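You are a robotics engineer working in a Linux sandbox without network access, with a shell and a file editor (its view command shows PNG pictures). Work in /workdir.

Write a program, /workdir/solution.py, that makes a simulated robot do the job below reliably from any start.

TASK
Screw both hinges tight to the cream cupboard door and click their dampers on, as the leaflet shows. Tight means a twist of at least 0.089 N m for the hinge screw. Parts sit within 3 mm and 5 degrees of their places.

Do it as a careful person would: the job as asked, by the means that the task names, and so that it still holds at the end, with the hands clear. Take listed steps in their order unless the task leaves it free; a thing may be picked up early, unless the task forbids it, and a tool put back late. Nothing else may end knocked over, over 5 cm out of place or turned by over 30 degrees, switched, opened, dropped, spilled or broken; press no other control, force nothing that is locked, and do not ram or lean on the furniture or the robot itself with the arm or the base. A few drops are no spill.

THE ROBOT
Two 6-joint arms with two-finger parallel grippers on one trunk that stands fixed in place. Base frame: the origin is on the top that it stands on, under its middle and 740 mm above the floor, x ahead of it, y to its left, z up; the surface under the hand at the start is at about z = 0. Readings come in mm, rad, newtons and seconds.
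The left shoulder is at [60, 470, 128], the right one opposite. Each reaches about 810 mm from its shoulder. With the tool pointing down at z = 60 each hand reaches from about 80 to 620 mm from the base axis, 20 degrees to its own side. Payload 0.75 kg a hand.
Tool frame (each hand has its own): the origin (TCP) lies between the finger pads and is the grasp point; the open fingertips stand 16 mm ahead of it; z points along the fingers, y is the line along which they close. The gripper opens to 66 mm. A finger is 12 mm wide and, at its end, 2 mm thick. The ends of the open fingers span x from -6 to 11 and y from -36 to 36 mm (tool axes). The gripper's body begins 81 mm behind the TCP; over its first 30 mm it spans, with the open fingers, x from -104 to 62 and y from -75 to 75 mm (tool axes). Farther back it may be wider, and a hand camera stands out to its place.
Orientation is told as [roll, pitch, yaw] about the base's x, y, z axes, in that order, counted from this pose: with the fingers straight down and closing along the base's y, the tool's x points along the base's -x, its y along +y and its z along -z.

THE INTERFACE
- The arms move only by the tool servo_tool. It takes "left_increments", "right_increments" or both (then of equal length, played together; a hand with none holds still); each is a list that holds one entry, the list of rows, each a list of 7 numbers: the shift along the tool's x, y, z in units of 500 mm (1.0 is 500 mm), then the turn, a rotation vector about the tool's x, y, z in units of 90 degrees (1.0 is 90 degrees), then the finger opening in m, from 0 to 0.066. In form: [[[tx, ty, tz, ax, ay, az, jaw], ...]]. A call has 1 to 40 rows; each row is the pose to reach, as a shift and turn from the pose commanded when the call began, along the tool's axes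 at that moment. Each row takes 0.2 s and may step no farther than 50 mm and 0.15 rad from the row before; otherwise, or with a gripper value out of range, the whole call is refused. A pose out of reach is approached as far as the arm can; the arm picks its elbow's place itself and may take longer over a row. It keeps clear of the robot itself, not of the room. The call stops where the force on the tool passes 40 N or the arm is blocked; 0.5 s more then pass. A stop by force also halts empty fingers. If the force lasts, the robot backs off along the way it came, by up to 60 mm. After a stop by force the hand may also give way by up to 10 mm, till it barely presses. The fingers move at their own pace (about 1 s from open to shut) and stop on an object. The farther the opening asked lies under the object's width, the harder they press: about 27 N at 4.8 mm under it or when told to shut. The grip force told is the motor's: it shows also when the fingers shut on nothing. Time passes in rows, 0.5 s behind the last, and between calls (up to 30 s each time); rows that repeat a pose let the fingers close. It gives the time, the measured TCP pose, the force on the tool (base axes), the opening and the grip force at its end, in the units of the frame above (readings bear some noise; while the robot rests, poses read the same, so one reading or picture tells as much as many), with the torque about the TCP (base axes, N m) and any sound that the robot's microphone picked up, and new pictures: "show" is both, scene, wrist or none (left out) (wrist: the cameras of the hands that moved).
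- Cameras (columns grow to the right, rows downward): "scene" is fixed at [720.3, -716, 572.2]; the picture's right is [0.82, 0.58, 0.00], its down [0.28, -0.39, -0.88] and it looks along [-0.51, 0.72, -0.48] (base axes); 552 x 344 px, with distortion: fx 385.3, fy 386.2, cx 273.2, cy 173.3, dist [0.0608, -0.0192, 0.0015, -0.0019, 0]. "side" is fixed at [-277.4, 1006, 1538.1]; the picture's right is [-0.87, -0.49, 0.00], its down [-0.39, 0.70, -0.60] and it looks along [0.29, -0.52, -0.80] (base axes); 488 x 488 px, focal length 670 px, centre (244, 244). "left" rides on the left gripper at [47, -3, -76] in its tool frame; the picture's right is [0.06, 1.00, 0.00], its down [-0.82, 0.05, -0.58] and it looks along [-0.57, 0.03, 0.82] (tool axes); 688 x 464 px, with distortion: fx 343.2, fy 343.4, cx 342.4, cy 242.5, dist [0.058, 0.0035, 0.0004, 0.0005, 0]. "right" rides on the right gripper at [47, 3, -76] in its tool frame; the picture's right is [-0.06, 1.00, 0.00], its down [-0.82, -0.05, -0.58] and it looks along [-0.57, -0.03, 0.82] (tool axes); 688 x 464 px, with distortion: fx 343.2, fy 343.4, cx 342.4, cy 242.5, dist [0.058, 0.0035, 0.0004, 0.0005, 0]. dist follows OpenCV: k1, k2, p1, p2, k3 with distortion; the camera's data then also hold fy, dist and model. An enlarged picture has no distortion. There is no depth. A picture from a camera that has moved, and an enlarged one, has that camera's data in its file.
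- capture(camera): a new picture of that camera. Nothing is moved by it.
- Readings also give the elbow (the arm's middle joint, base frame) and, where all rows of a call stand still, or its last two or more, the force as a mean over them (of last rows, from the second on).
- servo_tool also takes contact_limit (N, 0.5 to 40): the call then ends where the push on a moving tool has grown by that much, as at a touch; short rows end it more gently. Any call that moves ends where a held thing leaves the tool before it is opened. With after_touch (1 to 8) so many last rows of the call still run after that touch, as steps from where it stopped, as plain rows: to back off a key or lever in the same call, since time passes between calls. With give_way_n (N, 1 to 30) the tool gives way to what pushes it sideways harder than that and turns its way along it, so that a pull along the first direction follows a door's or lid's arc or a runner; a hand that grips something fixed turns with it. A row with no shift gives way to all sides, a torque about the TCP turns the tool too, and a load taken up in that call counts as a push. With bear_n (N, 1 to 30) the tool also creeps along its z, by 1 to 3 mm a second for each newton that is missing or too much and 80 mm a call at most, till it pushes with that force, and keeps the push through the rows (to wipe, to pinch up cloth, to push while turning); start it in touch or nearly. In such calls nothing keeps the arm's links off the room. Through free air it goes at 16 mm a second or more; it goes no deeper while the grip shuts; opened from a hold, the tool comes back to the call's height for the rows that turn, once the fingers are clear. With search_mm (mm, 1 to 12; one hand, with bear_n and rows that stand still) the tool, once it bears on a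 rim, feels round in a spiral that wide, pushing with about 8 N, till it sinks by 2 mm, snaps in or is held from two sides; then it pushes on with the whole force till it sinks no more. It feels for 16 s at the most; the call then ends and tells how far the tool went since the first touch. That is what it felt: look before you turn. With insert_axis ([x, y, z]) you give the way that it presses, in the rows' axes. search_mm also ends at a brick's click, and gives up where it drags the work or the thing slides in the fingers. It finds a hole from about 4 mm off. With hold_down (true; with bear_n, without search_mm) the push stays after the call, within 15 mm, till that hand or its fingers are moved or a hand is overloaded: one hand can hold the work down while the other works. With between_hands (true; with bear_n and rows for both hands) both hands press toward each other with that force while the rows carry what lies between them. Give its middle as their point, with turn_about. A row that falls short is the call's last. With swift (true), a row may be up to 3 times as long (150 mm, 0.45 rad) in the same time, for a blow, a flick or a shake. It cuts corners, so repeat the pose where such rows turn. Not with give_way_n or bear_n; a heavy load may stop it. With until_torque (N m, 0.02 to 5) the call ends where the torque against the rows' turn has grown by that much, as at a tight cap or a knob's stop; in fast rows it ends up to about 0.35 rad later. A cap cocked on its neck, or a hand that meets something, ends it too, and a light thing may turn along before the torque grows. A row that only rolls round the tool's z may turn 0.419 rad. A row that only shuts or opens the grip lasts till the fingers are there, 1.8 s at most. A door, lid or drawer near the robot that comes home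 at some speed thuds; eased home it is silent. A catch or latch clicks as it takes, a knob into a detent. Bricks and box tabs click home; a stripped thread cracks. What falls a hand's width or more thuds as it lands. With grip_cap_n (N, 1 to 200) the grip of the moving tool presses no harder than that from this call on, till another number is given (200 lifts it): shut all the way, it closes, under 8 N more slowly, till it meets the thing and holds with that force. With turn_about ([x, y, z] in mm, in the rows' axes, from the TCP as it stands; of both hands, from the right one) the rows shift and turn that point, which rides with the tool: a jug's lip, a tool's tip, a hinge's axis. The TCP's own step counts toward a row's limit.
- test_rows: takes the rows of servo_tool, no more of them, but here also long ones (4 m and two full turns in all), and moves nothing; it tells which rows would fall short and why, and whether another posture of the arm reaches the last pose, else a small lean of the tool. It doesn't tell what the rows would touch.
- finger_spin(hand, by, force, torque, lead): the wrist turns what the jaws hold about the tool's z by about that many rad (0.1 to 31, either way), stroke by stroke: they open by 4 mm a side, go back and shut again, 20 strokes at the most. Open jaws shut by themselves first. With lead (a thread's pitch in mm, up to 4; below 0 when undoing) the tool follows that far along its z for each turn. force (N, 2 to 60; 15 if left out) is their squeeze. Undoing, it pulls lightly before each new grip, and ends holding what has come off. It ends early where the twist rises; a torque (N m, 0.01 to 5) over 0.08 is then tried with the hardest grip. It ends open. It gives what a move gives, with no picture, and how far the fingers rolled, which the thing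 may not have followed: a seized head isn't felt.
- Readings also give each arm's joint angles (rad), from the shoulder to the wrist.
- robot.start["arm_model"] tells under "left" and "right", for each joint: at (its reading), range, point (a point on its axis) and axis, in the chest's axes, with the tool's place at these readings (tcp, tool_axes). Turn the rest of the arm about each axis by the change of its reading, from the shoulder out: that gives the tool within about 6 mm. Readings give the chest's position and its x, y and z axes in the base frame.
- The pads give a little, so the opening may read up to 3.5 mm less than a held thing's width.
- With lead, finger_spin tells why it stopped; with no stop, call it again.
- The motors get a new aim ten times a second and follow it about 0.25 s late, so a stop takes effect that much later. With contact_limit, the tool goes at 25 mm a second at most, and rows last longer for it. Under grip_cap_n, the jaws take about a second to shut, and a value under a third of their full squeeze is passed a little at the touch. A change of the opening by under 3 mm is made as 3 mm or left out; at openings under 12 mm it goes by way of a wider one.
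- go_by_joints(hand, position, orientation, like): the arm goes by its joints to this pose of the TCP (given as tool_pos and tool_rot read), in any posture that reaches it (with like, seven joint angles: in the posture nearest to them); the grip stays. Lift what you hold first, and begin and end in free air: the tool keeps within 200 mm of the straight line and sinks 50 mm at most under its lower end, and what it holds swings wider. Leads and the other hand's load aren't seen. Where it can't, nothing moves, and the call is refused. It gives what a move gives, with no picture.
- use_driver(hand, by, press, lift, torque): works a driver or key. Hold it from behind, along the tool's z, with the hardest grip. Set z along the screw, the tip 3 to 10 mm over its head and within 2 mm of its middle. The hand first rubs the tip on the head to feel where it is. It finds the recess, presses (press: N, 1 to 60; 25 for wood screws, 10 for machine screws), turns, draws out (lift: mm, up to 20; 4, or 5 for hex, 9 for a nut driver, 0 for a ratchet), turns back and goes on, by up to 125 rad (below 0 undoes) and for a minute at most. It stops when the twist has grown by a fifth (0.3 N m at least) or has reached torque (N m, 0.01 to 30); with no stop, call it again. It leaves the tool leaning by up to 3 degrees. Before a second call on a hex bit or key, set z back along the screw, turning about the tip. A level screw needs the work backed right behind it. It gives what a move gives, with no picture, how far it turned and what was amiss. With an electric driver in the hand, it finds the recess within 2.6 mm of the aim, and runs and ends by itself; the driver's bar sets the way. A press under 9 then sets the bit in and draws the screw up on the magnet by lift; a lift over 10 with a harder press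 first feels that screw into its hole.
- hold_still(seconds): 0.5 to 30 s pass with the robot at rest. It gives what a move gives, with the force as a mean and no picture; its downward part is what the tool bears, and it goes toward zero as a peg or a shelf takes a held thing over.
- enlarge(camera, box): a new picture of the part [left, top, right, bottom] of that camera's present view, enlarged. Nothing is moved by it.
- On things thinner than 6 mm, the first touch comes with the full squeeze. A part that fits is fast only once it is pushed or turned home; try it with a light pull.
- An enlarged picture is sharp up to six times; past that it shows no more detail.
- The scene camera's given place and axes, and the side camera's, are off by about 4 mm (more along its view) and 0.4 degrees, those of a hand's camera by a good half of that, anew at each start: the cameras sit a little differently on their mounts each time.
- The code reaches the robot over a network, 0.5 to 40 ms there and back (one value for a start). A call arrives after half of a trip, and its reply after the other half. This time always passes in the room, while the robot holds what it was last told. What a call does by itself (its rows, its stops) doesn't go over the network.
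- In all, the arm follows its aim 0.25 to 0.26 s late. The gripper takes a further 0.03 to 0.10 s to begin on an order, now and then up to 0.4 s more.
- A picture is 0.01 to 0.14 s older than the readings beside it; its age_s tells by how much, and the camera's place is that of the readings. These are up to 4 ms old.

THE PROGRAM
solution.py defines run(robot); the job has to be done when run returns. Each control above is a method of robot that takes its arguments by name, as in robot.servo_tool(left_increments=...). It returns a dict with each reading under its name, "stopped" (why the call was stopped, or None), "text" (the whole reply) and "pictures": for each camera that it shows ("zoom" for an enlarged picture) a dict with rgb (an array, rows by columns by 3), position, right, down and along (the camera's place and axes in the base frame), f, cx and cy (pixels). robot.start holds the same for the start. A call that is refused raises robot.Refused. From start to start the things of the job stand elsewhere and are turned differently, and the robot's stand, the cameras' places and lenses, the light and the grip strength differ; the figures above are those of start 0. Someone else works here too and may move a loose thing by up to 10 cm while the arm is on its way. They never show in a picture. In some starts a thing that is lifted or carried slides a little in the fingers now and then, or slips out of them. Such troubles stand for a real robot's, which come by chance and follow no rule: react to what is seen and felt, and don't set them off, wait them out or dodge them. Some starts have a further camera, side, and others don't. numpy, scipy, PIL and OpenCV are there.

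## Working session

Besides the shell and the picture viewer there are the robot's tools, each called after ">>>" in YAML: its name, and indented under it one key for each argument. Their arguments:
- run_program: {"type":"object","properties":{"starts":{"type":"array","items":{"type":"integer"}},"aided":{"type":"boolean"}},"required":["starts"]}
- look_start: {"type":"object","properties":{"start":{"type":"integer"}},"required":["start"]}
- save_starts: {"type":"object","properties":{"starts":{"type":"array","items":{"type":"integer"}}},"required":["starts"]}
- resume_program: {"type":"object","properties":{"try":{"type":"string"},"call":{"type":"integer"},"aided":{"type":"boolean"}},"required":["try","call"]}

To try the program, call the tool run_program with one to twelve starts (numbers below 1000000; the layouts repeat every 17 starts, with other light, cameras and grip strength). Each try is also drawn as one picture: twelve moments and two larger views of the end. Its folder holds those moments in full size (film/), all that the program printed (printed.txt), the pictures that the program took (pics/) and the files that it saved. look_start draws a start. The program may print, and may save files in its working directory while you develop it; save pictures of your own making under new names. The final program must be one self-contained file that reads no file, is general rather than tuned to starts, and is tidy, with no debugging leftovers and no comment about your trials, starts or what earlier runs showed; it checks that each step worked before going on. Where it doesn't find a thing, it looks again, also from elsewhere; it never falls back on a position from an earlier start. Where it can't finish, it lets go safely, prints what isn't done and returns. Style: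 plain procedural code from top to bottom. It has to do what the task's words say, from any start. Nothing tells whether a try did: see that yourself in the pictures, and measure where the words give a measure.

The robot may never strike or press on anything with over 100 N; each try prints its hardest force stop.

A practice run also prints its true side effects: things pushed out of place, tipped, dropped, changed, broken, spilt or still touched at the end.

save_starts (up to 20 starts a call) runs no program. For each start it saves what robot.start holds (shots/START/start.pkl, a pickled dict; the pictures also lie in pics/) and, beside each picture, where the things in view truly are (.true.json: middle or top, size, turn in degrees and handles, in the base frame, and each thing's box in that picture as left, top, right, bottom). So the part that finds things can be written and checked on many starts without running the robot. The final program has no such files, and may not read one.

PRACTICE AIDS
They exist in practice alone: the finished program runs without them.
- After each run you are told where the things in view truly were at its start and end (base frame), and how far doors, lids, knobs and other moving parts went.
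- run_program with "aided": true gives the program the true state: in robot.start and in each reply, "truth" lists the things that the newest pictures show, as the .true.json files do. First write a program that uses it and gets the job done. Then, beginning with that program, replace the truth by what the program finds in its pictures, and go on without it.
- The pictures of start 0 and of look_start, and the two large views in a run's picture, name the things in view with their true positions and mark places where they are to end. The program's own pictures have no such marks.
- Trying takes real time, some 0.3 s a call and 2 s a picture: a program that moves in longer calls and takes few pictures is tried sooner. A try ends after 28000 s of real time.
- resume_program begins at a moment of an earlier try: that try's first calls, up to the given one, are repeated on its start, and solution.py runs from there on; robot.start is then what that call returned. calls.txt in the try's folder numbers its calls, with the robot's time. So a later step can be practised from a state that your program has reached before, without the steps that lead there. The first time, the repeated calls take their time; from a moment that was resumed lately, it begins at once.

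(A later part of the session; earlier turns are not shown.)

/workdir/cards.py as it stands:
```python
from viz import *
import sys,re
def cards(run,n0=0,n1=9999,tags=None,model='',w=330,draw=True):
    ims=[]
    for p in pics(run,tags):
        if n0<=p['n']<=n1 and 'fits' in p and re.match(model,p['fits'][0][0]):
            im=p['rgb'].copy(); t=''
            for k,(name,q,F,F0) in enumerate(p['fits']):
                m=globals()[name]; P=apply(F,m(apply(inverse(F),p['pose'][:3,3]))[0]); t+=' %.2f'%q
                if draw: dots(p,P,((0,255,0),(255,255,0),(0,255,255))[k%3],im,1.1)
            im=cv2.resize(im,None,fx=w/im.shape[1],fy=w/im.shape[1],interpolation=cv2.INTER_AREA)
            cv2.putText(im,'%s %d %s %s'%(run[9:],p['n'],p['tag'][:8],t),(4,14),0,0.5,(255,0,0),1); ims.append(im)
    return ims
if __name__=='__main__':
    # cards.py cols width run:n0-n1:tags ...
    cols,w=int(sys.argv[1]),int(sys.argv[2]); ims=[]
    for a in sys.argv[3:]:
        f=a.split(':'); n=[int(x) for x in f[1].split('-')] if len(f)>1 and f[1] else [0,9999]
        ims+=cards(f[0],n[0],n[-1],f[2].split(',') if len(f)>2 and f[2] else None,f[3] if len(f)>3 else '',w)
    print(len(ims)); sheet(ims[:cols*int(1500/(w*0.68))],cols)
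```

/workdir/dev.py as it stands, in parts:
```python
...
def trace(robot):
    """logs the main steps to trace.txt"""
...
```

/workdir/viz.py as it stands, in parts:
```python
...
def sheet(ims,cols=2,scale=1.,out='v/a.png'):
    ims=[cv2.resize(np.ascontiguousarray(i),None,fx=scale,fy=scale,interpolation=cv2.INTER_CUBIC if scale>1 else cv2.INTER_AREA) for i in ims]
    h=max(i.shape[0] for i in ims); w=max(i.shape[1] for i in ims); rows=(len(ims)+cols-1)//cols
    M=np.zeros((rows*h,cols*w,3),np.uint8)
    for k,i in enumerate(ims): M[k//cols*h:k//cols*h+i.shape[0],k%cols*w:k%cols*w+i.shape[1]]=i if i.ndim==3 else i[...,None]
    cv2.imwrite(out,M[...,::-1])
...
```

>>> run_program:
  starts: [205,206,207,209,210,213,214,215,216,218,219,220]
  aided: true

```text
start 205: the program ran to its end; ended at 1848 s after 780 calls; force stops 0; side effects: none; picture: runs/055_start205/film.png
truly, at the start (base frame, mm): cup hinge middle [264.0, 358.0, 15.0], turned -117.0 degrees; cup hinge middle [152.0, -45.0, 11.0], turned -5.0 degrees; hinge damper middle [560.0, 271.0, 9.0], turned 54.0 degrees; hinge screw middle [318.0, -244.0, 3.0], turned 6.0 degrees; hinge damper middle [388.0, 436.0, 9.0], turned -35.0 degrees; hinge screw middle [137.0, -145.0, 3.0], turned -65.0 degrees; electric cross screwdriver middle [390.0, -334.0, 159.0], turned -77.0 degrees; cupboard door middle [430.0, -20.0, 9.0], turned -90.0 degrees; electric cross screwdriver shaft middle [388.0, -332.0, 55.0], turned to -0.0 degrees (shut 0.0, open 360.0); tool block middle [383.0, -374.0, 35.0], turned -96.0 degrees; cross screwdriver middle [378.0, -416.0, 101.0], turned -96.0 degrees; leaflet middle [701.0, -7.0, 133.0], turned -90.0 degrees
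truly, at the end (base frame, mm): cup hinge middle [295.0, -121.0, 22.0], turned -90.0 degrees; cup hinge middle [294.0, 80.0, 22.0], turned -90.0 degrees; hinge damper middle [286.0, 80.0, 40.0], turned -90.0 degrees; hinge screw middle [336.0, 55.0, 25.0], turned 16.0 degrees; hinge damper middle [286.0, -120.0, 40.0], turned -90.0 degrees; hinge screw middle [336.0, 103.0, 25.0], turned -155.0 degrees; cross screwdriver middle [384.0, -416.0, 101.0], turned -97.0 degrees; tool block middle [388.0, -373.0, 35.0], turned -97.0 degrees; cupboard door middle [430.0, -21.0, 9.0], turned -90.0 degrees; electric cross screwdriver middle [563.0, -453.0, 21.0], turned 144.0 degrees; way bar (green end pushed in: it drives in; red: o middle [592.0, -412.0, 26.0], slid to 5.0 (shut -5.0, open 5.0)
truly, parts that move: electric cross screwdriver shaft turns from 0 (shut) to 360 (open) degrees: -0 at the start, -4649.1 to -0 on the way, -4649.1 at the end; way bar (green end pushed in: it drives in; red: o slides from -5 (shut) to 5 (open) mm: 5 at the start, 5 to 5 on the way, 5 at the end
cal@116 hinges@220 screws@497 driven@589 dampers@779 Not done: 2 screws to tighten, 1 drivers to put back

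start 206: the program ran to its end; ended at 1507 s after 708 calls; force stops 0; side effects: none; picture: runs/055_start206/film.png
truly, at the start (base frame, mm): cup hinge middle [214.0, 290.0, 15.0], turned 109.0 degrees; cup hinge middle [443.0, 388.0, 11.0], turned 108.0 degrees; hinge damper middle [408.0, 202.0, 9.0], turned -174.0 degrees; hinge screw middle [259.0, -32.0, 3.0], turned -72.0 degrees; hinge screw middle [188.0, -405.0, 3.0], turned -177.0 degrees; hinge damper middle [186.0, 37.0, 9.0], turned -37.0 degrees; hinge screw middle [412.0, -506.0, 3.0], turned 8.0 degrees; hinge screw middle [142.0, -121.0, 3.0], turned -92.0 degrees; electric cross screwdriver middle [421.0, -286.0, 159.0], turned -101.0 degrees; way bar (green end pushed in: it drives in; red: o middle [417.0, -285.0, 108.0], slid to 5.0 (shut -5.0, open 5.0); cross screwdriver middle [407.0, -369.0, 101.0], turned -101.0 degrees; tool block middle [415.0, -328.0, 35.0], turned -101.0 degrees; cupboard door middle [430.0, -20.0, 9.0], turned -90.0 degrees; leaflet middle [689.0, 12.0, 133.0], turned -89.0 degrees
truly, at the end (base frame, mm): cup hinge middle [295.0, 80.0, 22.0], turned -90.0 degrees; cup hinge middle [295.0, -120.0, 22.0], turned -90.0 degrees; hinge damper middle [286.0, -120.0, 40.0], turned -90.0 degrees; hinge screw middle [335.0, 104.0, 14.0], turned -59.0 degrees; hinge damper middle [286.0, 80.0, 40.0], turned -90.0 degrees; cross screwdriver middle [407.0, -369.0, 101.0], turned -101.0 degrees; electric cross screwdriver middle [420.0, -285.0, 159.0], turned -96.0 degrees; way bar (green end pushed in: it drives in; red: o middle [416.0, -285.0, 108.0], slid to 5.0 (shut -5.0, open 5.0); tool block middle [414.0, -328.0, 35.0], turned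 -101.0 degrees; electric cross screwdriver shaft middle [422.0, -286.0, 55.0], turned to -9007.2 degrees (shut 0.0, open 360.0); cupboard door middle [430.0, -20.0, 9.0], turned -90.0 degrees
truly, parts that move: way bar (green end pushed in: it drives in; red: o slides from -5 (shut) to 5 (open) mm: 5 at the start, 5 to 5 on the way, 5 at the end; electric cross screwdriver shaft turns from 0 (shut) to 360 (open) degrees: 0 at the start, -9007.2 to 0 on the way, -9007.2 at the end
cal@122 hinges@187 screws@485 driven@638 dampers@707 Both hinges are screwed tight and both dampers are on.

start 207: the program ran to its end; ended at 1973 s after 887 calls; force stops 0; side effects: none; picture: runs/055_start207/film.png
truly, at the start (base frame, mm): cup hinge middle [607.0, 213.0, 11.0], turned 86.0 degrees; cup hinge middle [279.0, 274.0, 15.0], turned -81.0 degrees; hinge damper middle [164.0, -66.0, 9.0], turned 170.0 degrees; hinge screw middle [394.0, -545.0, 3.0], turned -73.0 degrees; hinge screw middle [307.0, -385.0, 3.0], turned -79.0 degrees; hinge damper middle [423.0, 265.0, 9.0], turned 70.0 degrees; electric cross screwdriver middle [395.0, -353.0, 159.0], turned -70.0 degrees; cupboard door middle [430.0, -70.0, 9.0], turned -90.0 degrees; way bar (green end pushed in: it drives in; red: o middle [391.0, -355.0, 108.0], slid to 5.0 (shut -5.0, open 5.0); cross screwdriver middle [425.0, -432.0, 101.0], turned -70.0 degrees; tool block middle [411.0, -393.0, 35.0], turned -70.0 degrees; leaflet middle [703.0, -156.0, 133.0], turned -91.0 degrees
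truly, at the end (base frame, mm): cup hinge middle [295.0, -170.0, 22.0], turned -90.0 degrees; cup hinge middle [294.0, 30.0, 22.0], turned -91.0 degrees; hinge damper middle [286.0, 30.0, 40.0], turned -90.0 degrees; hinge screw middle [335.0, 5.0, 14.0], turned 151.0 degrees; hinge screw middle [335.0, -147.0, 14.0], turned 37.0 degrees; hinge damper middle [286.0, -170.0, 40.0], turned -90.0 degrees; hinge screw middle [335.0, 53.0, 14.0], turned 24.0 degrees; hinge screw middle [336.0, -195.0, 14.0], turned 19.0 degrees; electric cross screwdriver middle [394.0, -353.0, 159.0], turned -70.0 degrees; cross screwdriver middle [425.0, -432.0, 101.0], turned -70.0 degrees; way bar (green end pushed in: it drives in; red: o middle [390.0, -355.0, 108.0], slid to 5.0 (shut -5.0, open 5.0); electric cross screwdriver shaft middle [396.0, -353.0, 55.0], turned to -9008.9 degrees (shut 0.0, open 360.0); tool block middle [411.0, -393.0, 35.0], turned -70.0 degrees; cupboard door middle [430.0, -70.0, 9.0], turned -90.0 degrees
truly, parts that move: way bar (green end pushed in: it drives in; red: o slides from -5 (shut) to 5 (open) mm: 5 at the start, 5 to 5 on the way, 5 at the end; electric cross screwdriver shaft turns from 0 (shut) to 360 (open) degrees: 0 at the start, -9008.9 to 0 on the way, -9008.9 at the end
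cal@121 hinges@184 screws@668 driven@809 dampers@886 Both hinges are screwed tight and both dampers are on.

start 209: the program ran to its end; ended at 1540 s after 687 calls; force stops 0; side effects: none; picture: runs/055_start209/film.png
truly, at the start (base frame, mm): cup hinge middle [214.0, 296.0, 11.0], turned 169.0 degrees; cup hinge middle [135.0, 137.0, 11.0], turned 73.0 degrees; hinge damper middle [425.0, 251.0, 9.0], turned 12.0 degrees; hinge screw middle [195.0, -422.0, 3.0], turned -104.0 degrees; hinge damper middle [524.0, 212.0, 9.0], turned -145.0 degrees; hinge screw middle [270.0, -429.0, 3.0], turned -54.0 degrees; hinge screw middle [257.0, -192.0, 3.0], turned -163.0 degrees; electric cross screwdriver middle [396.0, -319.0, 159.0], turned -82.0 degrees; cupboard door middle [430.0, -20.0, 9.0], turned -90.0 degrees; way bar (green end pushed in: it drives in; red: o middle [392.0, -320.0, 108.0], slid to 5.0 (shut -5.0, open 5.0); tool block middle [403.0, -361.0, 35.0], turned -82.0 degrees; cross screwdriver middle [409.0, -402.0, 101.0], turned -82.0 degrees; leaflet middle [689.0, -42.0, 133.0], turned -90.0 degrees
truly, at the end (base frame, mm): cup hinge middle [294.0, 80.0, 22.0], turned -91.0 degrees; cup hinge middle [294.0, -120.0, 22.0], turned -90.0 degrees; hinge damper middle [285.0, 80.0, 40.0], turned -90.0 degrees; hinge screw middle [335.0, 103.0, 14.0], turned -97.0 degrees; hinge damper middle [286.0, -120.0, 40.0], turned -90.0 degrees; hinge screw middle [335.0, 55.0, 14.0], turned 165.0 degrees; electric cross screwdriver middle [395.0, -319.0, 159.0], turned -83.0 degrees; cross screwdriver middle [408.0, -402.0, 101.0], turned -82.0 degrees; way bar (green end pushed in: it drives in; red: o middle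 [391.0, -320.0, 108.0], slid to 5.0 (shut -5.0, open 5.0); electric cross screwdriver shaft middle [397.0, -319.0, 55.0], turned to -9261.1 degrees (shut 0.0, open 360.0); tool block middle [403.0, -361.0, 35.0], turned -82.0 degrees; cupboard door middle [430.0, -21.0, 9.0], turned -90.0 degrees
truly, parts that move: way bar (green end pushed in: it drives in; red: o slides from -5 (shut) to 5 (open) mm: 5 at the start, 5 to 5 on the way, 5 at the end; electric cross screwdriver shaft turns from 0 (shut) to 360 (open) degrees: 0 at the start, -9261.1 to 0 on the way, -9261.1 at the end
cal@117 hinges@183 screws@443 driven@594 dampers@684 Both hinges are screwed tight and both dampers are on.

start 210: the program ran to its end; ended at 2147 s after 910 calls; force stops 3, the hardest at 43 N; side effects: none; picture: runs/055_start210/film.png
truly, at the start (base frame, mm): cup hinge middle [524.0, 346.0, 11.0], turned -81.0 degrees; cup hinge middle [234.0, 77.0, 11.0], turned 119.0 degrees; hinge damper middle [221.0, 215.0, 9.0], turned 54.0 degrees; hinge screw middle [215.0, -134.0, 3.0], turned -92.0 degrees; hinge screw middle [284.0, -38.0, 4.0], turned -102.0 degrees; hinge damper middle [490.0, 447.0, 9.0], turned 102.0 degrees; hinge screw middle [177.0, -38.0, 4.0], turned -159.0 degrees; hinge screw middle [89.0, -168.0, 3.0], turned 180.0 degrees; electric cross screwdriver middle [466.0, -263.0, 159.0], turned -100.0 degrees; cupboard door middle [430.0, 30.0, 9.0], turned -90.0 degrees; way bar (green end pushed in: it drives in; red: o middle [462.0, -262.0, 108.0], slid to 5.0 (shut -5.0, open 5.0); cross screwdriver middle [452.0, -346.0, 101.0], turned -100.0 degrees; tool block middle [460.0, -306.0, 35.0], turned -100.0 degrees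; leaflet middle [707.0, 92.0, 133.0], turned -90.0 degrees
truly, at the end (base frame, mm): cup hinge middle [294.0, 130.0, 22.0], turned -90.0 degrees; cup hinge middle [294.0, -71.0, 22.0], turned -90.0 degrees; hinge damper middle [285.0, -71.0, 40.0], turned -90.0 degrees; hinge screw middle [335.0, 106.0, 14.0], turned -99.0 degrees; hinge screw middle [335.0, -46.0, 14.0], turned -87.0 degrees; hinge damper middle [286.0, 130.0, 40.0], turned -90.0 degrees; hinge screw middle [335.0, 154.0, 14.0], turned -2.0 degrees; hinge screw middle [335.0, -94.0, 14.0], turned -66.0 degrees; cross screwdriver middle [449.0, -348.0, 101.0], turned -97.0 degrees; way bar (green end pushed in: it drives in; red: o middle [280.0, -425.0, 26.0], slid to 5.0 (shut -5.0, open 5.0); electric cross screwdriver middle [326.0, -445.0, 21.0], turned -113.0 degrees; electric cross screwdriver shaft middle [231.0, -404.0, 21.0], turned to -13436.2 degrees (shut 0.0, open 360.0); cupboard door middle [430.0, 30.0, 9.0], turned -90.0 degrees; tool block middle [454.0, -307.0, 35.0], turned -97.0 degrees
truly, parts that move: way bar (green end pushed in: it drives in; red: o slides from -5 (shut) to 5 (open) mm: 5 at the start, 5 to 5 on the way, 5 at the end; electric cross screwdriver shaft turns from 0 (shut) to 360 (open) degrees: 0 at the start, -13436.2 to 0 on the way, -13436.2 at the end
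cal@121 hinges@172 screws@478 driven@851 dampers@909 Not done: 1 drivers to put back

start 213: the program ran to its end; ended at 1750 s after 812 calls; force stops 1, the hardest at 49 N; side effects: none; picture: runs/055_start213/film.png
truly, at the start (base frame, mm): cup hinge middle [269.0, 404.0, 11.0], turned 38.0 degrees; cup hinge middle [288.0, 233.0, 15.0], turned -73.0 degrees; hinge damper middle [504.0, 347.0, 9.0], turned 18.0 degrees; hinge screw middle [143.0, -173.0, 3.0], turned 77.0 degrees; hinge screw middle [192.0, -168.0, 3.0], turned -101.0 degrees; hinge damper middle [412.0, 225.0, 9.0], turned 0.0 degrees; hinge screw middle [313.0, -326.0, 3.0], turned -57.0 degrees; hinge screw middle [347.0, -470.0, 3.0], turned -101.0 degrees; cupboard door middle [430.0, -20.0, 9.0], turned -90.0 degrees; electric cross screwdriver middle [412.0, -288.0, 159.0], turned -62.0 degrees; way bar (green end pushed in: it drives in; red: o middle [408.0, -290.0, 108.0], slid to 5.0 (shut -5.0, open 5.0); electric cross screwdriver shaft middle [413.0, -288.0, 55.0], turned to 0.0 degrees (shut 0.0, open 360.0); cross screwdriver middle [453.0, -361.0, 101.0], turned -62.0 degrees; tool block middle [433.0, -325.0, 35.0], turned -62.0 degrees; leaflet middle [692.0, -6.0, 133.0], turned -90.0 degrees
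truly, at the end (base frame, mm): cup hinge middle [294.0, -120.0, 22.0], turned -90.0 degrees; cup hinge middle [294.0, 80.0, 22.0], turned -90.0 degrees; hinge damper middle [286.0, 80.0, 40.0], turned -90.0 degrees; hinge damper middle [286.0, -120.0, 40.0], turned -90.0 degrees; hinge screw middle [336.0, 104.0, 14.0], turned 171.0 degrees; hinge screw middle [336.0, 56.0, 14.0], turned 8.0 degrees; electric cross screwdriver middle [414.0, -287.0, 159.0], turned -59.0 degrees; cross screwdriver middle [452.0, -361.0, 101.0], turned -61.0 degrees; way bar (green end pushed in: it drives in; red: o middle [409.0, -290.0, 109.0], slid to 5.0 (shut -5.0, open 5.0); electric cross screwdriver shaft middle [413.0, -288.0, 55.0], turned to -9168.8 degrees (shut 0.0, open 360.0); tool block middle [433.0, -325.0, 35.0], turned -61.0 degrees; cupboard door middle [430.0, -20.0, 9.0], turned -90.0 degrees
truly, parts that move: way bar (green end pushed in: it drives in; red: o slides from -5 (shut) to 5 (open) mm: 5 at the start, 5 to 5 on the way, 5 at the end; electric cross screwdriver shaft turns from 0 (shut) to 360 (open) degrees: 0 at the start, -9168.8 to 0 on the way, -9168.8 at the end
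cal@115 hinges@179 screws@534 driven@675 dampers@810 Not done: 1 dampers to click on

start 214: the program ran to its end; ended at 2149 s after 1032 calls; force stops 0; side effects: none; picture: runs/055_start214/film.png
truly, at the start (base frame, mm): cup hinge middle [611.0, 331.0, 11.0], turned -79.0 degrees; cup hinge middle [182.0, 23.0, 11.0], turned -176.0 degrees; hinge damper middle [323.0, 263.0, 9.0], turned 161.0 degrees; hinge screw middle [315.0, -264.0, 3.0], turned 164.0 degrees; hinge damper middle [420.0, 224.0, 9.0], turned -57.0 degrees; hinge screw middle [77.0, -283.0, 3.0], turned -161.0 degrees; hinge screw middle [194.0, -438.0, 3.0], turned -146.0 degrees; cupboard door middle [430.0, -20.0, 9.0], turned -90.0 degrees; electric cross screwdriver middle [461.0, -321.0, 159.0], turned -124.0 degrees; way bar (green end pushed in: it drives in; red: o middle [457.0, -319.0, 108.0], slid to 5.0 (shut -5.0, open 5.0); cross screwdriver middle [414.0, -391.0, 101.0], turned -125.0 degrees; tool block middle [438.0, -357.0, 35.0], turned -125.0 degrees; leaflet middle [707.0, -17.0, 133.0], turned -90.0 degrees
truly, at the end (base frame, mm): cup hinge middle [295.0, 80.0, 22.0], turned -90.0 degrees; cup hinge middle [295.0, -121.0, 22.0], turned -90.0 degrees; hinge damper middle [286.0, -121.0, 40.0], turned -90.0 degrees; hinge damper middle [286.0, 80.0, 40.0], turned -90.0 degrees; hinge screw middle [194.0, -438.0, 3.0], turned -146.0 degrees; cross screwdriver middle [414.0, -391.0, 101.0], turned -124.0 degrees; electric cross screwdriver middle [460.0, -321.0, 159.0], turned -126.0 degrees; way bar (green end pushed in: it drives in; red: o middle [457.0, -318.0, 108.0], slid to 5.0 (shut -5.0, open 5.0); tool block middle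 [438.0, -357.0, 35.0], turned -124.0 degrees; electric cross screwdriver shaft middle [462.0, -322.0, 55.0], turned to -4460.0 degrees (shut 0.0, open 360.0); cupboard door middle [430.0, -20.0, 9.0], turned -90.0 degrees
truly, parts that move: way bar (green end pushed in: it drives in; red: o slides from -5 (shut) to 5 (open) mm: 5 at the start, 5 to 5 on the way, 5 at the end; electric cross screwdriver shaft turns from 0 (shut) to 360 (open) degrees: 0 at the start, -4460 to 0 on the way, -4460 at the end
cal@122 hinges@171 screws@603 driven@717 dampers@1031 Not done: 2 screws to tighten

start 215: the program ran to its end; ended at 1483 s after 633 calls; force stops 0; side effects: none; picture: runs/055_start215/film.png
truly, at the start (base frame, mm): cup hinge middle [288.0, 452.0, 15.0], turned -13.0 degrees; cup hinge middle [202.0, 34.0, 11.0], turned -102.0 degrees; hinge damper middle [160.0, 130.0, 9.0], turned 73.0 degrees; hinge screw middle [207.0, -152.0, 3.0], turned 177.0 degrees; hinge damper middle [390.0, 413.0, 9.0], turned 106.0 degrees; hinge screw middle [328.0, -209.0, 3.0], turned -20.0 degrees; hinge screw middle [146.0, -38.0, 3.0], turned -88.0 degrees; electric cross screwdriver middle [448.0, -250.0, 159.0], turned -101.0 degrees; way bar (green end pushed in: it drives in; red: o middle [444.0, -249.0, 108.0], slid to 5.0 (shut -5.0, open 5.0); cupboard door middle [430.0, 30.0, 9.0], turned -90.0 degrees; electric cross screwdriver shaft middle [449.0, -250.0, 55.0], turned to 0.0 degrees (shut 0.0, open 360.0); cross screwdriver middle [433.0, -333.0, 101.0], turned -101.0 degrees; tool block middle [441.0, -292.0, 35.0], turned -101.0 degrees; leaflet middle [689.0, 27.0, 133.0], turned -89.0 degrees
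truly, at the end (base frame, mm): cup hinge middle [295.0, -71.0, 22.0], turned -90.0 degrees; cup hinge middle [294.0, 130.0, 22.0], turned -90.0 degrees; hinge damper middle [286.0, -71.0, 40.0], turned -90.0 degrees; hinge screw middle [335.0, -95.0, 14.0], turned 175.0 degrees; hinge damper middle [286.0, 130.0, 40.0], turned -90.0 degrees; hinge screw middle [336.0, -47.0, 14.0], turned 98.0 degrees; hinge screw middle [336.0, 153.0, 14.0], turned -55.0 degrees; cross screwdriver middle [433.0, -333.0, 101.0], turned -101.0 degrees; electric cross screwdriver middle [447.0, -251.0, 159.0], turned -107.0 degrees; way bar (green end pushed in: it drives in; red: o middle [443.0, -249.0, 108.0], slid to 5.0 (shut -5.0, open 5.0); cupboard door middle [430.0, 29.0, 9.0], turned -90.0 degrees; tool block middle [440.0, -293.0, 35.0], turned -101.0 degrees; electric cross screwdriver shaft middle [448.0, -251.0, 55.0], turned to -8907.9 degrees (shut 0.0, open 360.0)
truly, parts that move: way bar (green end pushed in: it drives in; red: o slides from -5 (shut) to 5 (open) mm: 5 at the start, 5 to 5 on the way, 5 at the end; electric cross screwdriver shaft turns from 0 (shut) to 360 (open) degrees: 0 at the start, -8907.9 to 0 on the way, -8907.9 at the end
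cal@119 hinges@161 screws@393 driven@579 dampers@632 Both hinges are screwed tight and both dampers are on.

start 216: the program ran to its end; ended at 1487 s after 654 calls; force stops 0; side effects: none; picture: runs/055_start216/film.png
truly, at the start (base frame, mm): cup hinge middle [277.0, 386.0, 15.0], turned -18.0 degrees; cup hinge middle [412.0, 292.0, 11.0], turned 72.0 degrees; hinge damper middle [171.0, 113.0, 9.0], turned 101.0 degrees; hinge damper middle [637.0, 281.0, 9.0], turned -37.0 degrees; electric cross screwdriver middle [491.0, -315.0, 159.0], turned -108.0 degrees; way bar (green end pushed in: it drives in; red: o middle [486.0, -313.0, 108.0], slid to 5.0 (shut -5.0, open 5.0); cross screwdriver middle [465.0, -395.0, 101.0], turned -108.0 degrees; electric cross screwdriver shaft middle [491.0, -315.0, 55.0], turned to 0.0 degrees (shut 0.0, open 360.0); cupboard door middle [430.0, -20.0, 9.0], turned -90.0 degrees; tool block middle [478.0, -356.0, 35.0], turned -108.0 degrees; leaflet middle [688.0, -48.0, 133.0], turned -91.0 degrees
truly, at the end (base frame, mm): cup hinge middle [295.0, -120.0, 22.0], turned -90.0 degrees; cup hinge middle [294.0, 80.0, 22.0], turned -90.0 degrees; hinge damper middle [286.0, -120.0, 40.0], turned -90.0 degrees; hinge screw middle [335.0, 103.0, 14.0], turned -60.0 degrees; hinge damper middle [286.0, 80.0, 40.0], turned -90.0 degrees; cross screwdriver middle [465.0, -395.0, 101.0], turned -108.0 degrees; electric cross screwdriver middle [492.0, -314.0, 159.0], turned -108.0 degrees; way bar (green end pushed in: it drives in; red: o middle [487.0, -313.0, 109.0], slid to 5.0 (shut -5.0, open 5.0); tool block middle [478.0, -356.0, 35.0], turned -108.0 degrees; electric cross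 screwdriver shaft middle [491.0, -315.0, 55.0], turned to -8998.7 degrees (shut 0.0, open 360.0); cupboard door middle [430.0, -20.0, 9.0], turned -90.0 degrees
truly, parts that move: way bar (green end pushed in: it drives in; red: o slides from -5 (shut) to 5 (open) mm: 5 at the start, 5 to 5 on the way, 5 at the end; electric cross screwdriver shaft turns from 0 (shut) to 360 (open) degrees: 0 at the start, -8998.7 to 0 on the way, -8998.7 at the end
cal@118 hinges@247 screws@425 driven@567 dampers@653 Both hinges are screwed tight and both dampers are on.

start 218: the program ran to its end; ended at 1485 s after 649 calls; force stops 0; side effects: none; picture: runs/055_start218/film.png
truly, at the start (base frame, mm): cup hinge middle [253.0, 414.0, 11.0], turned 107.0 degrees; cup hinge middle [352.0, 266.0, 11.0], turned 166.0 degrees; hinge damper middle [465.0, 296.0, 9.0], turned 96.0 degrees; hinge screw middle [138.0, -99.0, 3.0], turned -109.0 degrees; hinge screw middle [314.0, -313.0, 3.0], turned -125.0 degrees; hinge damper middle [210.0, 102.0, 9.0], turned -85.0 degrees; hinge screw middle [233.0, -42.0, 3.0], turned 83.0 degrees; hinge screw middle [214.0, -94.0, 3.0], turned -8.0 degrees; cupboard door middle [430.0, -70.0, 9.0], turned -90.0 degrees; electric cross screwdriver middle [415.0, -404.0, 159.0], turned -110.0 degrees; way bar (green end pushed in: it drives in; red: o middle [410.0, -403.0, 108.0], slid to 5.0 (shut -5.0, open 5.0); electric cross screwdriver shaft middle [415.0, -405.0, 55.0], turned to 0.0 degrees (shut 0.0, open 360.0); leaflet middle [684.0, -159.0, 133.0], turned -87.0 degrees; tool block middle [401.0, -445.0, 35.0], turned -110.0 degrees; cross screwdriver middle [387.0, -484.0, 101.0], turned -110.0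 degrees
truly, at the end (base frame, mm): cup hinge middle [295.0, -170.0, 22.0], turned -90.0 degrees; cup hinge middle [294.0, 29.0, 22.0], turned -90.0 degrees; hinge damper middle [286.0, -170.0, 40.0], turned -90.0 degrees; hinge damper middle [285.0, 30.0, 40.0], turned -90.0 degrees; electric cross screwdriver middle [414.0, -404.0, 159.0], turned -113.0 degrees; cross screwdriver middle [388.0, -484.0, 101.0], turned -110.0 degrees; way bar (green end pushed in: it drives in; red: o middle [410.0, -402.0, 108.0], slid to 5.0 (shut -5.0, open 5.0); electric cross screwdriver shaft middle [416.0, -405.0, 55.0], turned to -8982.3 degrees (shut 0.0, open 360.0); tool block middle [401.0, -445.0, 35.0], turned -110.0 degrees; cupboard door middle [430.0, -70.0, 9.0], turned -90.0 degrees
truly, parts that move: way bar (green end pushed in: it drives in; red: o slides from -5 (shut) to 5 (open) mm: 5 at the start, 5 to 5 on the way, 5 at the end; electric cross screwdriver shaft turns from 0 (shut) to 360 (open) degrees: 0 at the start, -8982.3 to 0 on the way, -8982.3 at the end
cal@129 hinges@208 screws@397 driven@553 dampers@648 Both hinges are screwed tight and both dampers are on.

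start 219: the program ran to its end; ended at 2155 s after 895 calls; force stops 0; side effects: none; picture: runs/055_start219/film.png
truly, at the start (base frame, mm): cup hinge middle [407.0, 282.0, 11.0], turned -87.0 degrees; cup hinge middle [283.0, 406.0, 15.0], turned -41.0 degrees; hinge damper middle [534.0, 288.0, 9.0], turned -148.0 degrees; hinge screw middle [319.0, -503.0, 3.0], turned -95.0 degrees; hinge damper middle [98.0, 88.0, 9.0], turned 158.0 degrees; hinge screw middle [283.0, -136.0, 3.0], turned -112.0 degrees; electric cross screwdriver middle [490.0, -330.0, 159.0], turned -120.0 degrees; cupboard door middle [430.0, -20.0, 9.0], turned -90.0 degrees; way bar (green end pushed in: it drives in; red: o middle [486.0, -327.0, 108.0], slid to 5.0 (shut -5.0, open 5.0); electric cross screwdriver shaft middle [491.0, -330.0, 55.0], turned to 0.0 degrees (shut 0.0, open 360.0); cross screwdriver middle [449.0, -403.0, 101.0], turned -120.0 degrees; tool block middle [470.0, -367.0, 35.0], turned -120.0 degrees; leaflet middle [701.0, 6.0, 133.0], turned -91.0 degrees
truly, at the end (base frame, mm): cup hinge middle [294.0, 79.0, 22.0], turned -90.0 degrees; cup hinge middle [295.0, -120.0, 22.0], turned -91.0 degrees; hinge damper middle [286.0, 79.0, 40.0], turned -90.0 degrees; hinge damper middle [286.0, -120.0, 40.0], turned -90.0 degrees; cross screwdriver middle [449.0, -403.0, 101.0], turned -120.0 degrees; electric cross screwdriver middle [489.0, -330.0, 159.0], turned -124.0 degrees; way bar (green end pushed in: it drives in; red: o middle [486.0, -327.0, 108.0], slid to 5.0 (shut -5.0, open 5.0); tool block middle [470.0, -367.0, 35.0], turned -120.0 degrees; electric cross screwdriver shaft middle [491.0, -330.0, 55.0],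 turned to -6761.6 degrees (shut 0.0, open 360.0); cupboard door middle [430.0, -21.0, 9.0], turned -90.0 degrees
truly, parts that move: way bar (green end pushed in: it drives in; red: o slides from -5 (shut) to 5 (open) mm: 5 at the start, 5 to 5 on the way, 5 at the end; electric cross screwdriver shaft turns from 0 (shut) to 360 (open) degrees: 0 at the start, -6761.6 to 0 on the way, -6761.6 at the end
cal@113 hinges@201 screws@489 driven@614 dampers@894 Not done: 1 screws to tighten

start 220: the program ran to its end; ended at 3625 s after 1563 calls; force stops 0; side effects: none; picture: runs/055_start220/film.png
truly, at the start (base frame, mm): cup hinge middle [238.0, 321.0, 15.0], turned 79.0 degrees; cup hinge middle [419.0, 385.0, 11.0], turned -116.0 degrees; hinge damper middle [505.0, 218.0, 9.0], turned 7.0 degrees; hinge screw middle [166.0, -133.0, 3.0], turned -178.0 degrees; hinge screw middle [145.0, -90.0, 3.0], turned -113.0 degrees; hinge damper middle [127.0, 76.0, 9.0], turned 87.0 degrees; hinge screw middle [285.0, -199.0, 9.0], turned -177.0 degrees; hinge screw middle [227.0, -191.0, 3.0], turned 43.0 degrees; electric cross screwdriver middle [382.0, -319.0, 159.0], turned -81.0 degrees; way bar (green end pushed in: it drives in; red: o middle [377.0, -320.0, 108.0], slid to 5.0 (shut -5.0, open 5.0); cupboard door middle [430.0, -20.0, 9.0], turned -90.0 degrees; electric cross screwdriver shaft middle [383.0, -320.0, 55.0], turned to 0.0 degrees (shut 0.0, open 360.0); cross screwdriver middle [395.0, -402.0, 101.0], turned -81.0 degrees; tool block middle [389.0, -362.0, 35.0], turned -81.0 degrees; leaflet middle [696.0, -27.0, 133.0], turned -90.0 degrees
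truly, at the end (base frame, mm): cup hinge middle [294.0, -121.0, 22.0], turned -90.0 degrees; cup hinge middle [294.0, 79.0, 22.0], turned -90.0 degrees; hinge damper middle [221.0, 203.0, 12.0], turned -33.0 degrees; hinge screw middle [336.0, -97.0, 14.0], turned 138.0 degrees; hinge screw middle [336.0, 103.0, 14.0], turned -157.0 degrees; hinge damper middle [286.0, -121.0, 40.0], turned -90.0 degrees; hinge screw middle [285.0, -199.0, 9.0], turned -177.0 degrees; hinge screw middle [336.0, -145.0, 14.0], turned -7.0 degrees; electric cross screwdriver middle [381.0, -322.0, 159.0], turned -71.0 degrees; cross screwdriver middle [396.0, -402.0, 101.0], turned -81.0 degrees; way bar (green end pushed in: it drives in; red: o middle [377.0, -322.0, 108.0], slid to 5.0 (shut -5.0, open 5.0); electric cross screwdriver shaft middle [382.0, -320.0, 55.0], turned to -6747.8 degrees (shut 0.0, open 360.0); tool block middle [389.0, -361.0, 35.0], turned -81.0 degrees; cupboard door middle [430.0, -21.0, 9.0], turned -90.0 degrees
truly, parts that move: way bar (green end pushed in: it drives in; red: o slides from -5 (shut) to 5 (open) mm: 5 at the start, 5 to 5 on the way, 5 at the end; electric cross screwdriver shaft turns from 0 (shut) to 360 (open) degrees: 0 at the start, -6747.8 to 0 on the way, -6747.8 at the end
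cal@119 hinges@219 screws@850 driven@989 dampers@1561 Not done: 1 screws to tighten, 1 dampers to click on
```

```bash
cd /workdir; cat > tr.sh <<'E'
# tr.sh run from to [width] [extra-exclude]
awk -F'[- ]' -v a=$2 -v b=$3 '$1>=a && $1<=b' runs/$1/trace.txt | grep -v -E "best_fit|hover|register|find_load|play in feed|post_watcher|sight_bit${5:+|$5}" | cut -c1-${4:-150}
E
echo 205; sh tr.sh 055_start205 497 590 170; echo 210; sh tr.sh 055_start210 478 851 150 | head -60
```

```text
205
498-499 bend_wrist True
499-501 locate_driver True
501-503 bend_wrist True
505-506 find_handle <[ -30.8 -313.7  151.8] z[-0. -0.  1.]> [3.53 0.78 2.03] [ 0.23 -0.28  2.59] tool [ -33.26 -313.77  204.05]
497-511 take_driver True
512-518 locate_bit True [145.39   1.98   2.94] tip [ 0.2   7.62 23.67]
523   play in drive_screw nose [-94.46 -75.76  32.51] tips [-85.67 -63.08 177.68] F (0.50 -2.00 4.30) 
533-537 draw_out [-0.92  0.73 17.72] (-0.80 0.00 -11.20)
511-537 drive_screw True
539-544 locate_bit True [145.21   1.28   1.27] tip [-0.24 -2.9  21.96]
548   play in drive_screw nose [ -93.98 -123.23   32.99] tips [ -84.3  -111.8   178.19] F (-0.30 -0.60 4.20) click
558-562 draw_out [ 0.54  1.48 20.3 ] (-0.70 0.70 -11.50)
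537-562 drive_screw True
581-581 travel FAILED l [-0.1   0.3   2.05 -1.29  1.3  -1.96] None
565-581 locate_bit False [145.21   1.28   1.27] tip [-2.15  1.95 20.57]
581-581 travel FAILED l [ 0.   -0.49  1.68  0.    1.65  0.  ] None
581-581 travel FAILED l [ 0.   -0.49  1.68  0.    1.65  0.  ] None
562-581 drive_screw False
581-581 travel FAILED l [ 0.   -0.49  1.68  0.    1.65  0.  ] None
581-581 travel FAILED l [ 0.   -0.49  1.68  0.    1.65  0.  ] None
581-581 travel FAILED l [ 0.   -0.49  1.68  0.    1.65  0.  ] None
581-581 drive_screw False
581-581 travel FAILED l [ 0.   -0.49  1.68  0.    1.65  0.  ] None
581-581 travel FAILED l [ 0.   -0.49  1.68  0.    1.65  0.  ] None
581-581 travel FAILED l [ 0.   -0.49  1.68  0.    1.65  0.  ] None
581-581 travel FAILED l [ 0.   -0.49  1.68  0.    1.65  0.  ] None
581-581 travel FAILED l [ 0.   -0.49  1.68  0.    1.65  0.  ] None
581-581 travel FAILED l [ 0.   -0.49  1.68  0.    1.65  0.  ] None
581-581 travel FAILED l [ 0.   -0.49  1.68  0.    1.65  0.  ] None
581-581 travel FAILED l [ 0.   -0.49  1.68  0.    1.65  0.  ] None
581-581 return_driver False
581-583 bend_wrist True
583-583 relay_way 4.13 r <[ 138. -423.   21.] z[-0.58 -0.82  0.  ]>
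581-589 put_aside None
589-592 screw_is_in True
210
480-481 bend_wrist True
481-483 locate_driver True
483-485 bend_wrist True
487-488 find_handle <[  36.3 -291.7  147.9] z[-0.  0.  1.]> [-0.11  1.43 -0.87] [-0.23 -0.18  4.06] tool [  36.4  -292.02  204.06]
478-493 take_driver True
494-494 travel FAILED l [-1.45  0.32  1.97  1.5   0.54  2.94] None
497-497 travel FAILED l [-0.68 -0.03  2.37 -1.47  0.89  0.62] None
497-497 travel FAILED l [-0.49  0.57  1.65 -1.19  1.58  0.52] None
497-497 travel FAILED l [-0.73  0.33  1.81 -1.15  0.76  0.8 ] None
497-497 travel FAILED l [-1.43 -0.02  2.52  2.08  0.78 -0.35] None
497-497 travel FAILED l [-0.72 -0.04  2.27 -1.68  0.81 -0.06] None
494-497 locate_bit False [144.   0.   0.] tip [-2.88 -0.25 20.14]
500-507 locate_bit True [144.65  -3.53   3.37] tip [ 3.54  2.11 24.55]
512   play in drive_screw nose [-93.66 -74.72  33.02] tips [-84.57 -61.86 177.41] F (-0.90 1.80 3.00) 
524-528 draw_out [-3.72 -1.07 17.42] (-0.80 -0.50 -11.10)
493-528 drive_screw True
531-540 locate_bit True [144.33  -3.17   3.15] tip [-1.13 -1.79 22.71]
545   play in drive_screw nose [ -92.97 -122.99   33.1 ] tips [ -84.86 -110.97  177.31] F (-1.90 -0.10 4.20) click
558-562 draw_out [-4.16  0.37 18.84] (0.20 0.30 -11.50)
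528-562 drive_screw True
565-572 locate_bit True [144.34  -2.97   1.81] tip [-3.69 -2.26 22.23]
576   play in drive_screw nose [-93.93 124.23  33.36] tips [-87.22 138.41 177.57] F (-0.70 1.10 3.30) click
586-590 draw_out [-2.   -3.97 14.24] (-1.90 0.30 -10.60)
562-590 drive_screw True
592-599 locate_bit True [144.34  -2.75   3.96] tip [-1.62  0.11 22.35]
605   play in drive_screw nose [-94.34  76.03  32.66] tips [-87.12  89.64 176.7 ] F (-1.10 -2.50 2.60) click
615-619 draw_out [-2.64 -3.39 17.87] (-0.40 -1.50 -11.30)
590-619 drive_screw True
622-630 locate_bit True [146.33   1.25  12.9 ] tip [ 9.13  1.3  19.03]
631-650 locate_bit False [146.33   1.25  12.9 ] tip [ 0.27  2.03 26.65]
653-662 locate_bit True [130.71   1.26  11.7 ] tip [ 0.21  0.   32.3 ]
663-681 locate_bit True [147.     0.78  13.54] tip [-0.13 -2.78 -1.14]
682-694 locate_bit True [123.99   1.61  11.23] tip [ 1.02  3.55 47.77]
698   play in return_driver nose [  37.76 -291.19   65.01] tips [  52.64 -294.71  188.16] F (0.00 2.40 4.10) click
704-711 locate_bit True [110.82   1.95  -0.78] tip [-9.03  5.59 38.87]
712-721 locate_bit True [92.17  0.23 -0.8 ] tip [-0.44  0.65 37.4 ]
722-739 locate_bit True [91.19  0.66 -1.3 ] tip [-1.38 -0.32 17.5 ]
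744   play in return_driver nose [  36.63 -291.74   61.46] tips [  52.04 -295.31  152.91] F (-0.60 0.70 1.20) click
744-745 play STOP r stopped in row 13 (right hand): the force on the tool passed its limit at 40 N (the readings are from after the stop); the command
750-760 locate_bit True [87.37  3.05 -0.42] tip [ 1.53  1.45 24.87]
765   play in return_driver nose [  37.04 -290.62   64.45] tips [  51.68 -294.27  152.11] F (-2.80 2.10 3.90) click
765-766 play STOP r stopped in row 12 (right hand): the force on the tool passed its limit at 40 N (the readings are from after the stop); the command
771-788 locate_bit False [87.37  3.05 -0.42] tip [-0.63 -0.27 20.35]
791-808 locate_bit False [87.37  3.05 -0.42] tip [ 0.99  1.03 19.99]
824-824 travel FAILED l [-0.75  0.9   0.64 -1.27  1.26 -0.72] None
811-824 locate_bit False [87.37  3.05 -0.42] tip [-0.91  0.16 22.43]
826-843 locate_bit False [87.37  3.05 -0.42] tip [ 1.85  1.84 21.53]
619-843 return_driver False
843-845 bend_wrist True
845-845 relay_way 3.36 r <[ -57. -498.   21.] z[ 0.9  -0.43  0.  ]>
846-847 play STOP r stopped in row 6 (right hand): the force on the tool passed its limit at 43 N (the readings are from after the stop); the commande
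843-851 put_aside None
851-851 hint damper [-207.  183.    0.]
851-909 install damper left 0 t 2141.40
```

```bash
cd /workdir; python3 - <<'E'
from cards import *
ims=cards('055_start210',622,700,['sight_bit'],w=250)
print(len(ims)); a=ims[:24]
b=cards('055_start205',565,581,['sight_bit'],w=250)
sheet(a+b,6)
E
```

```text
25
```

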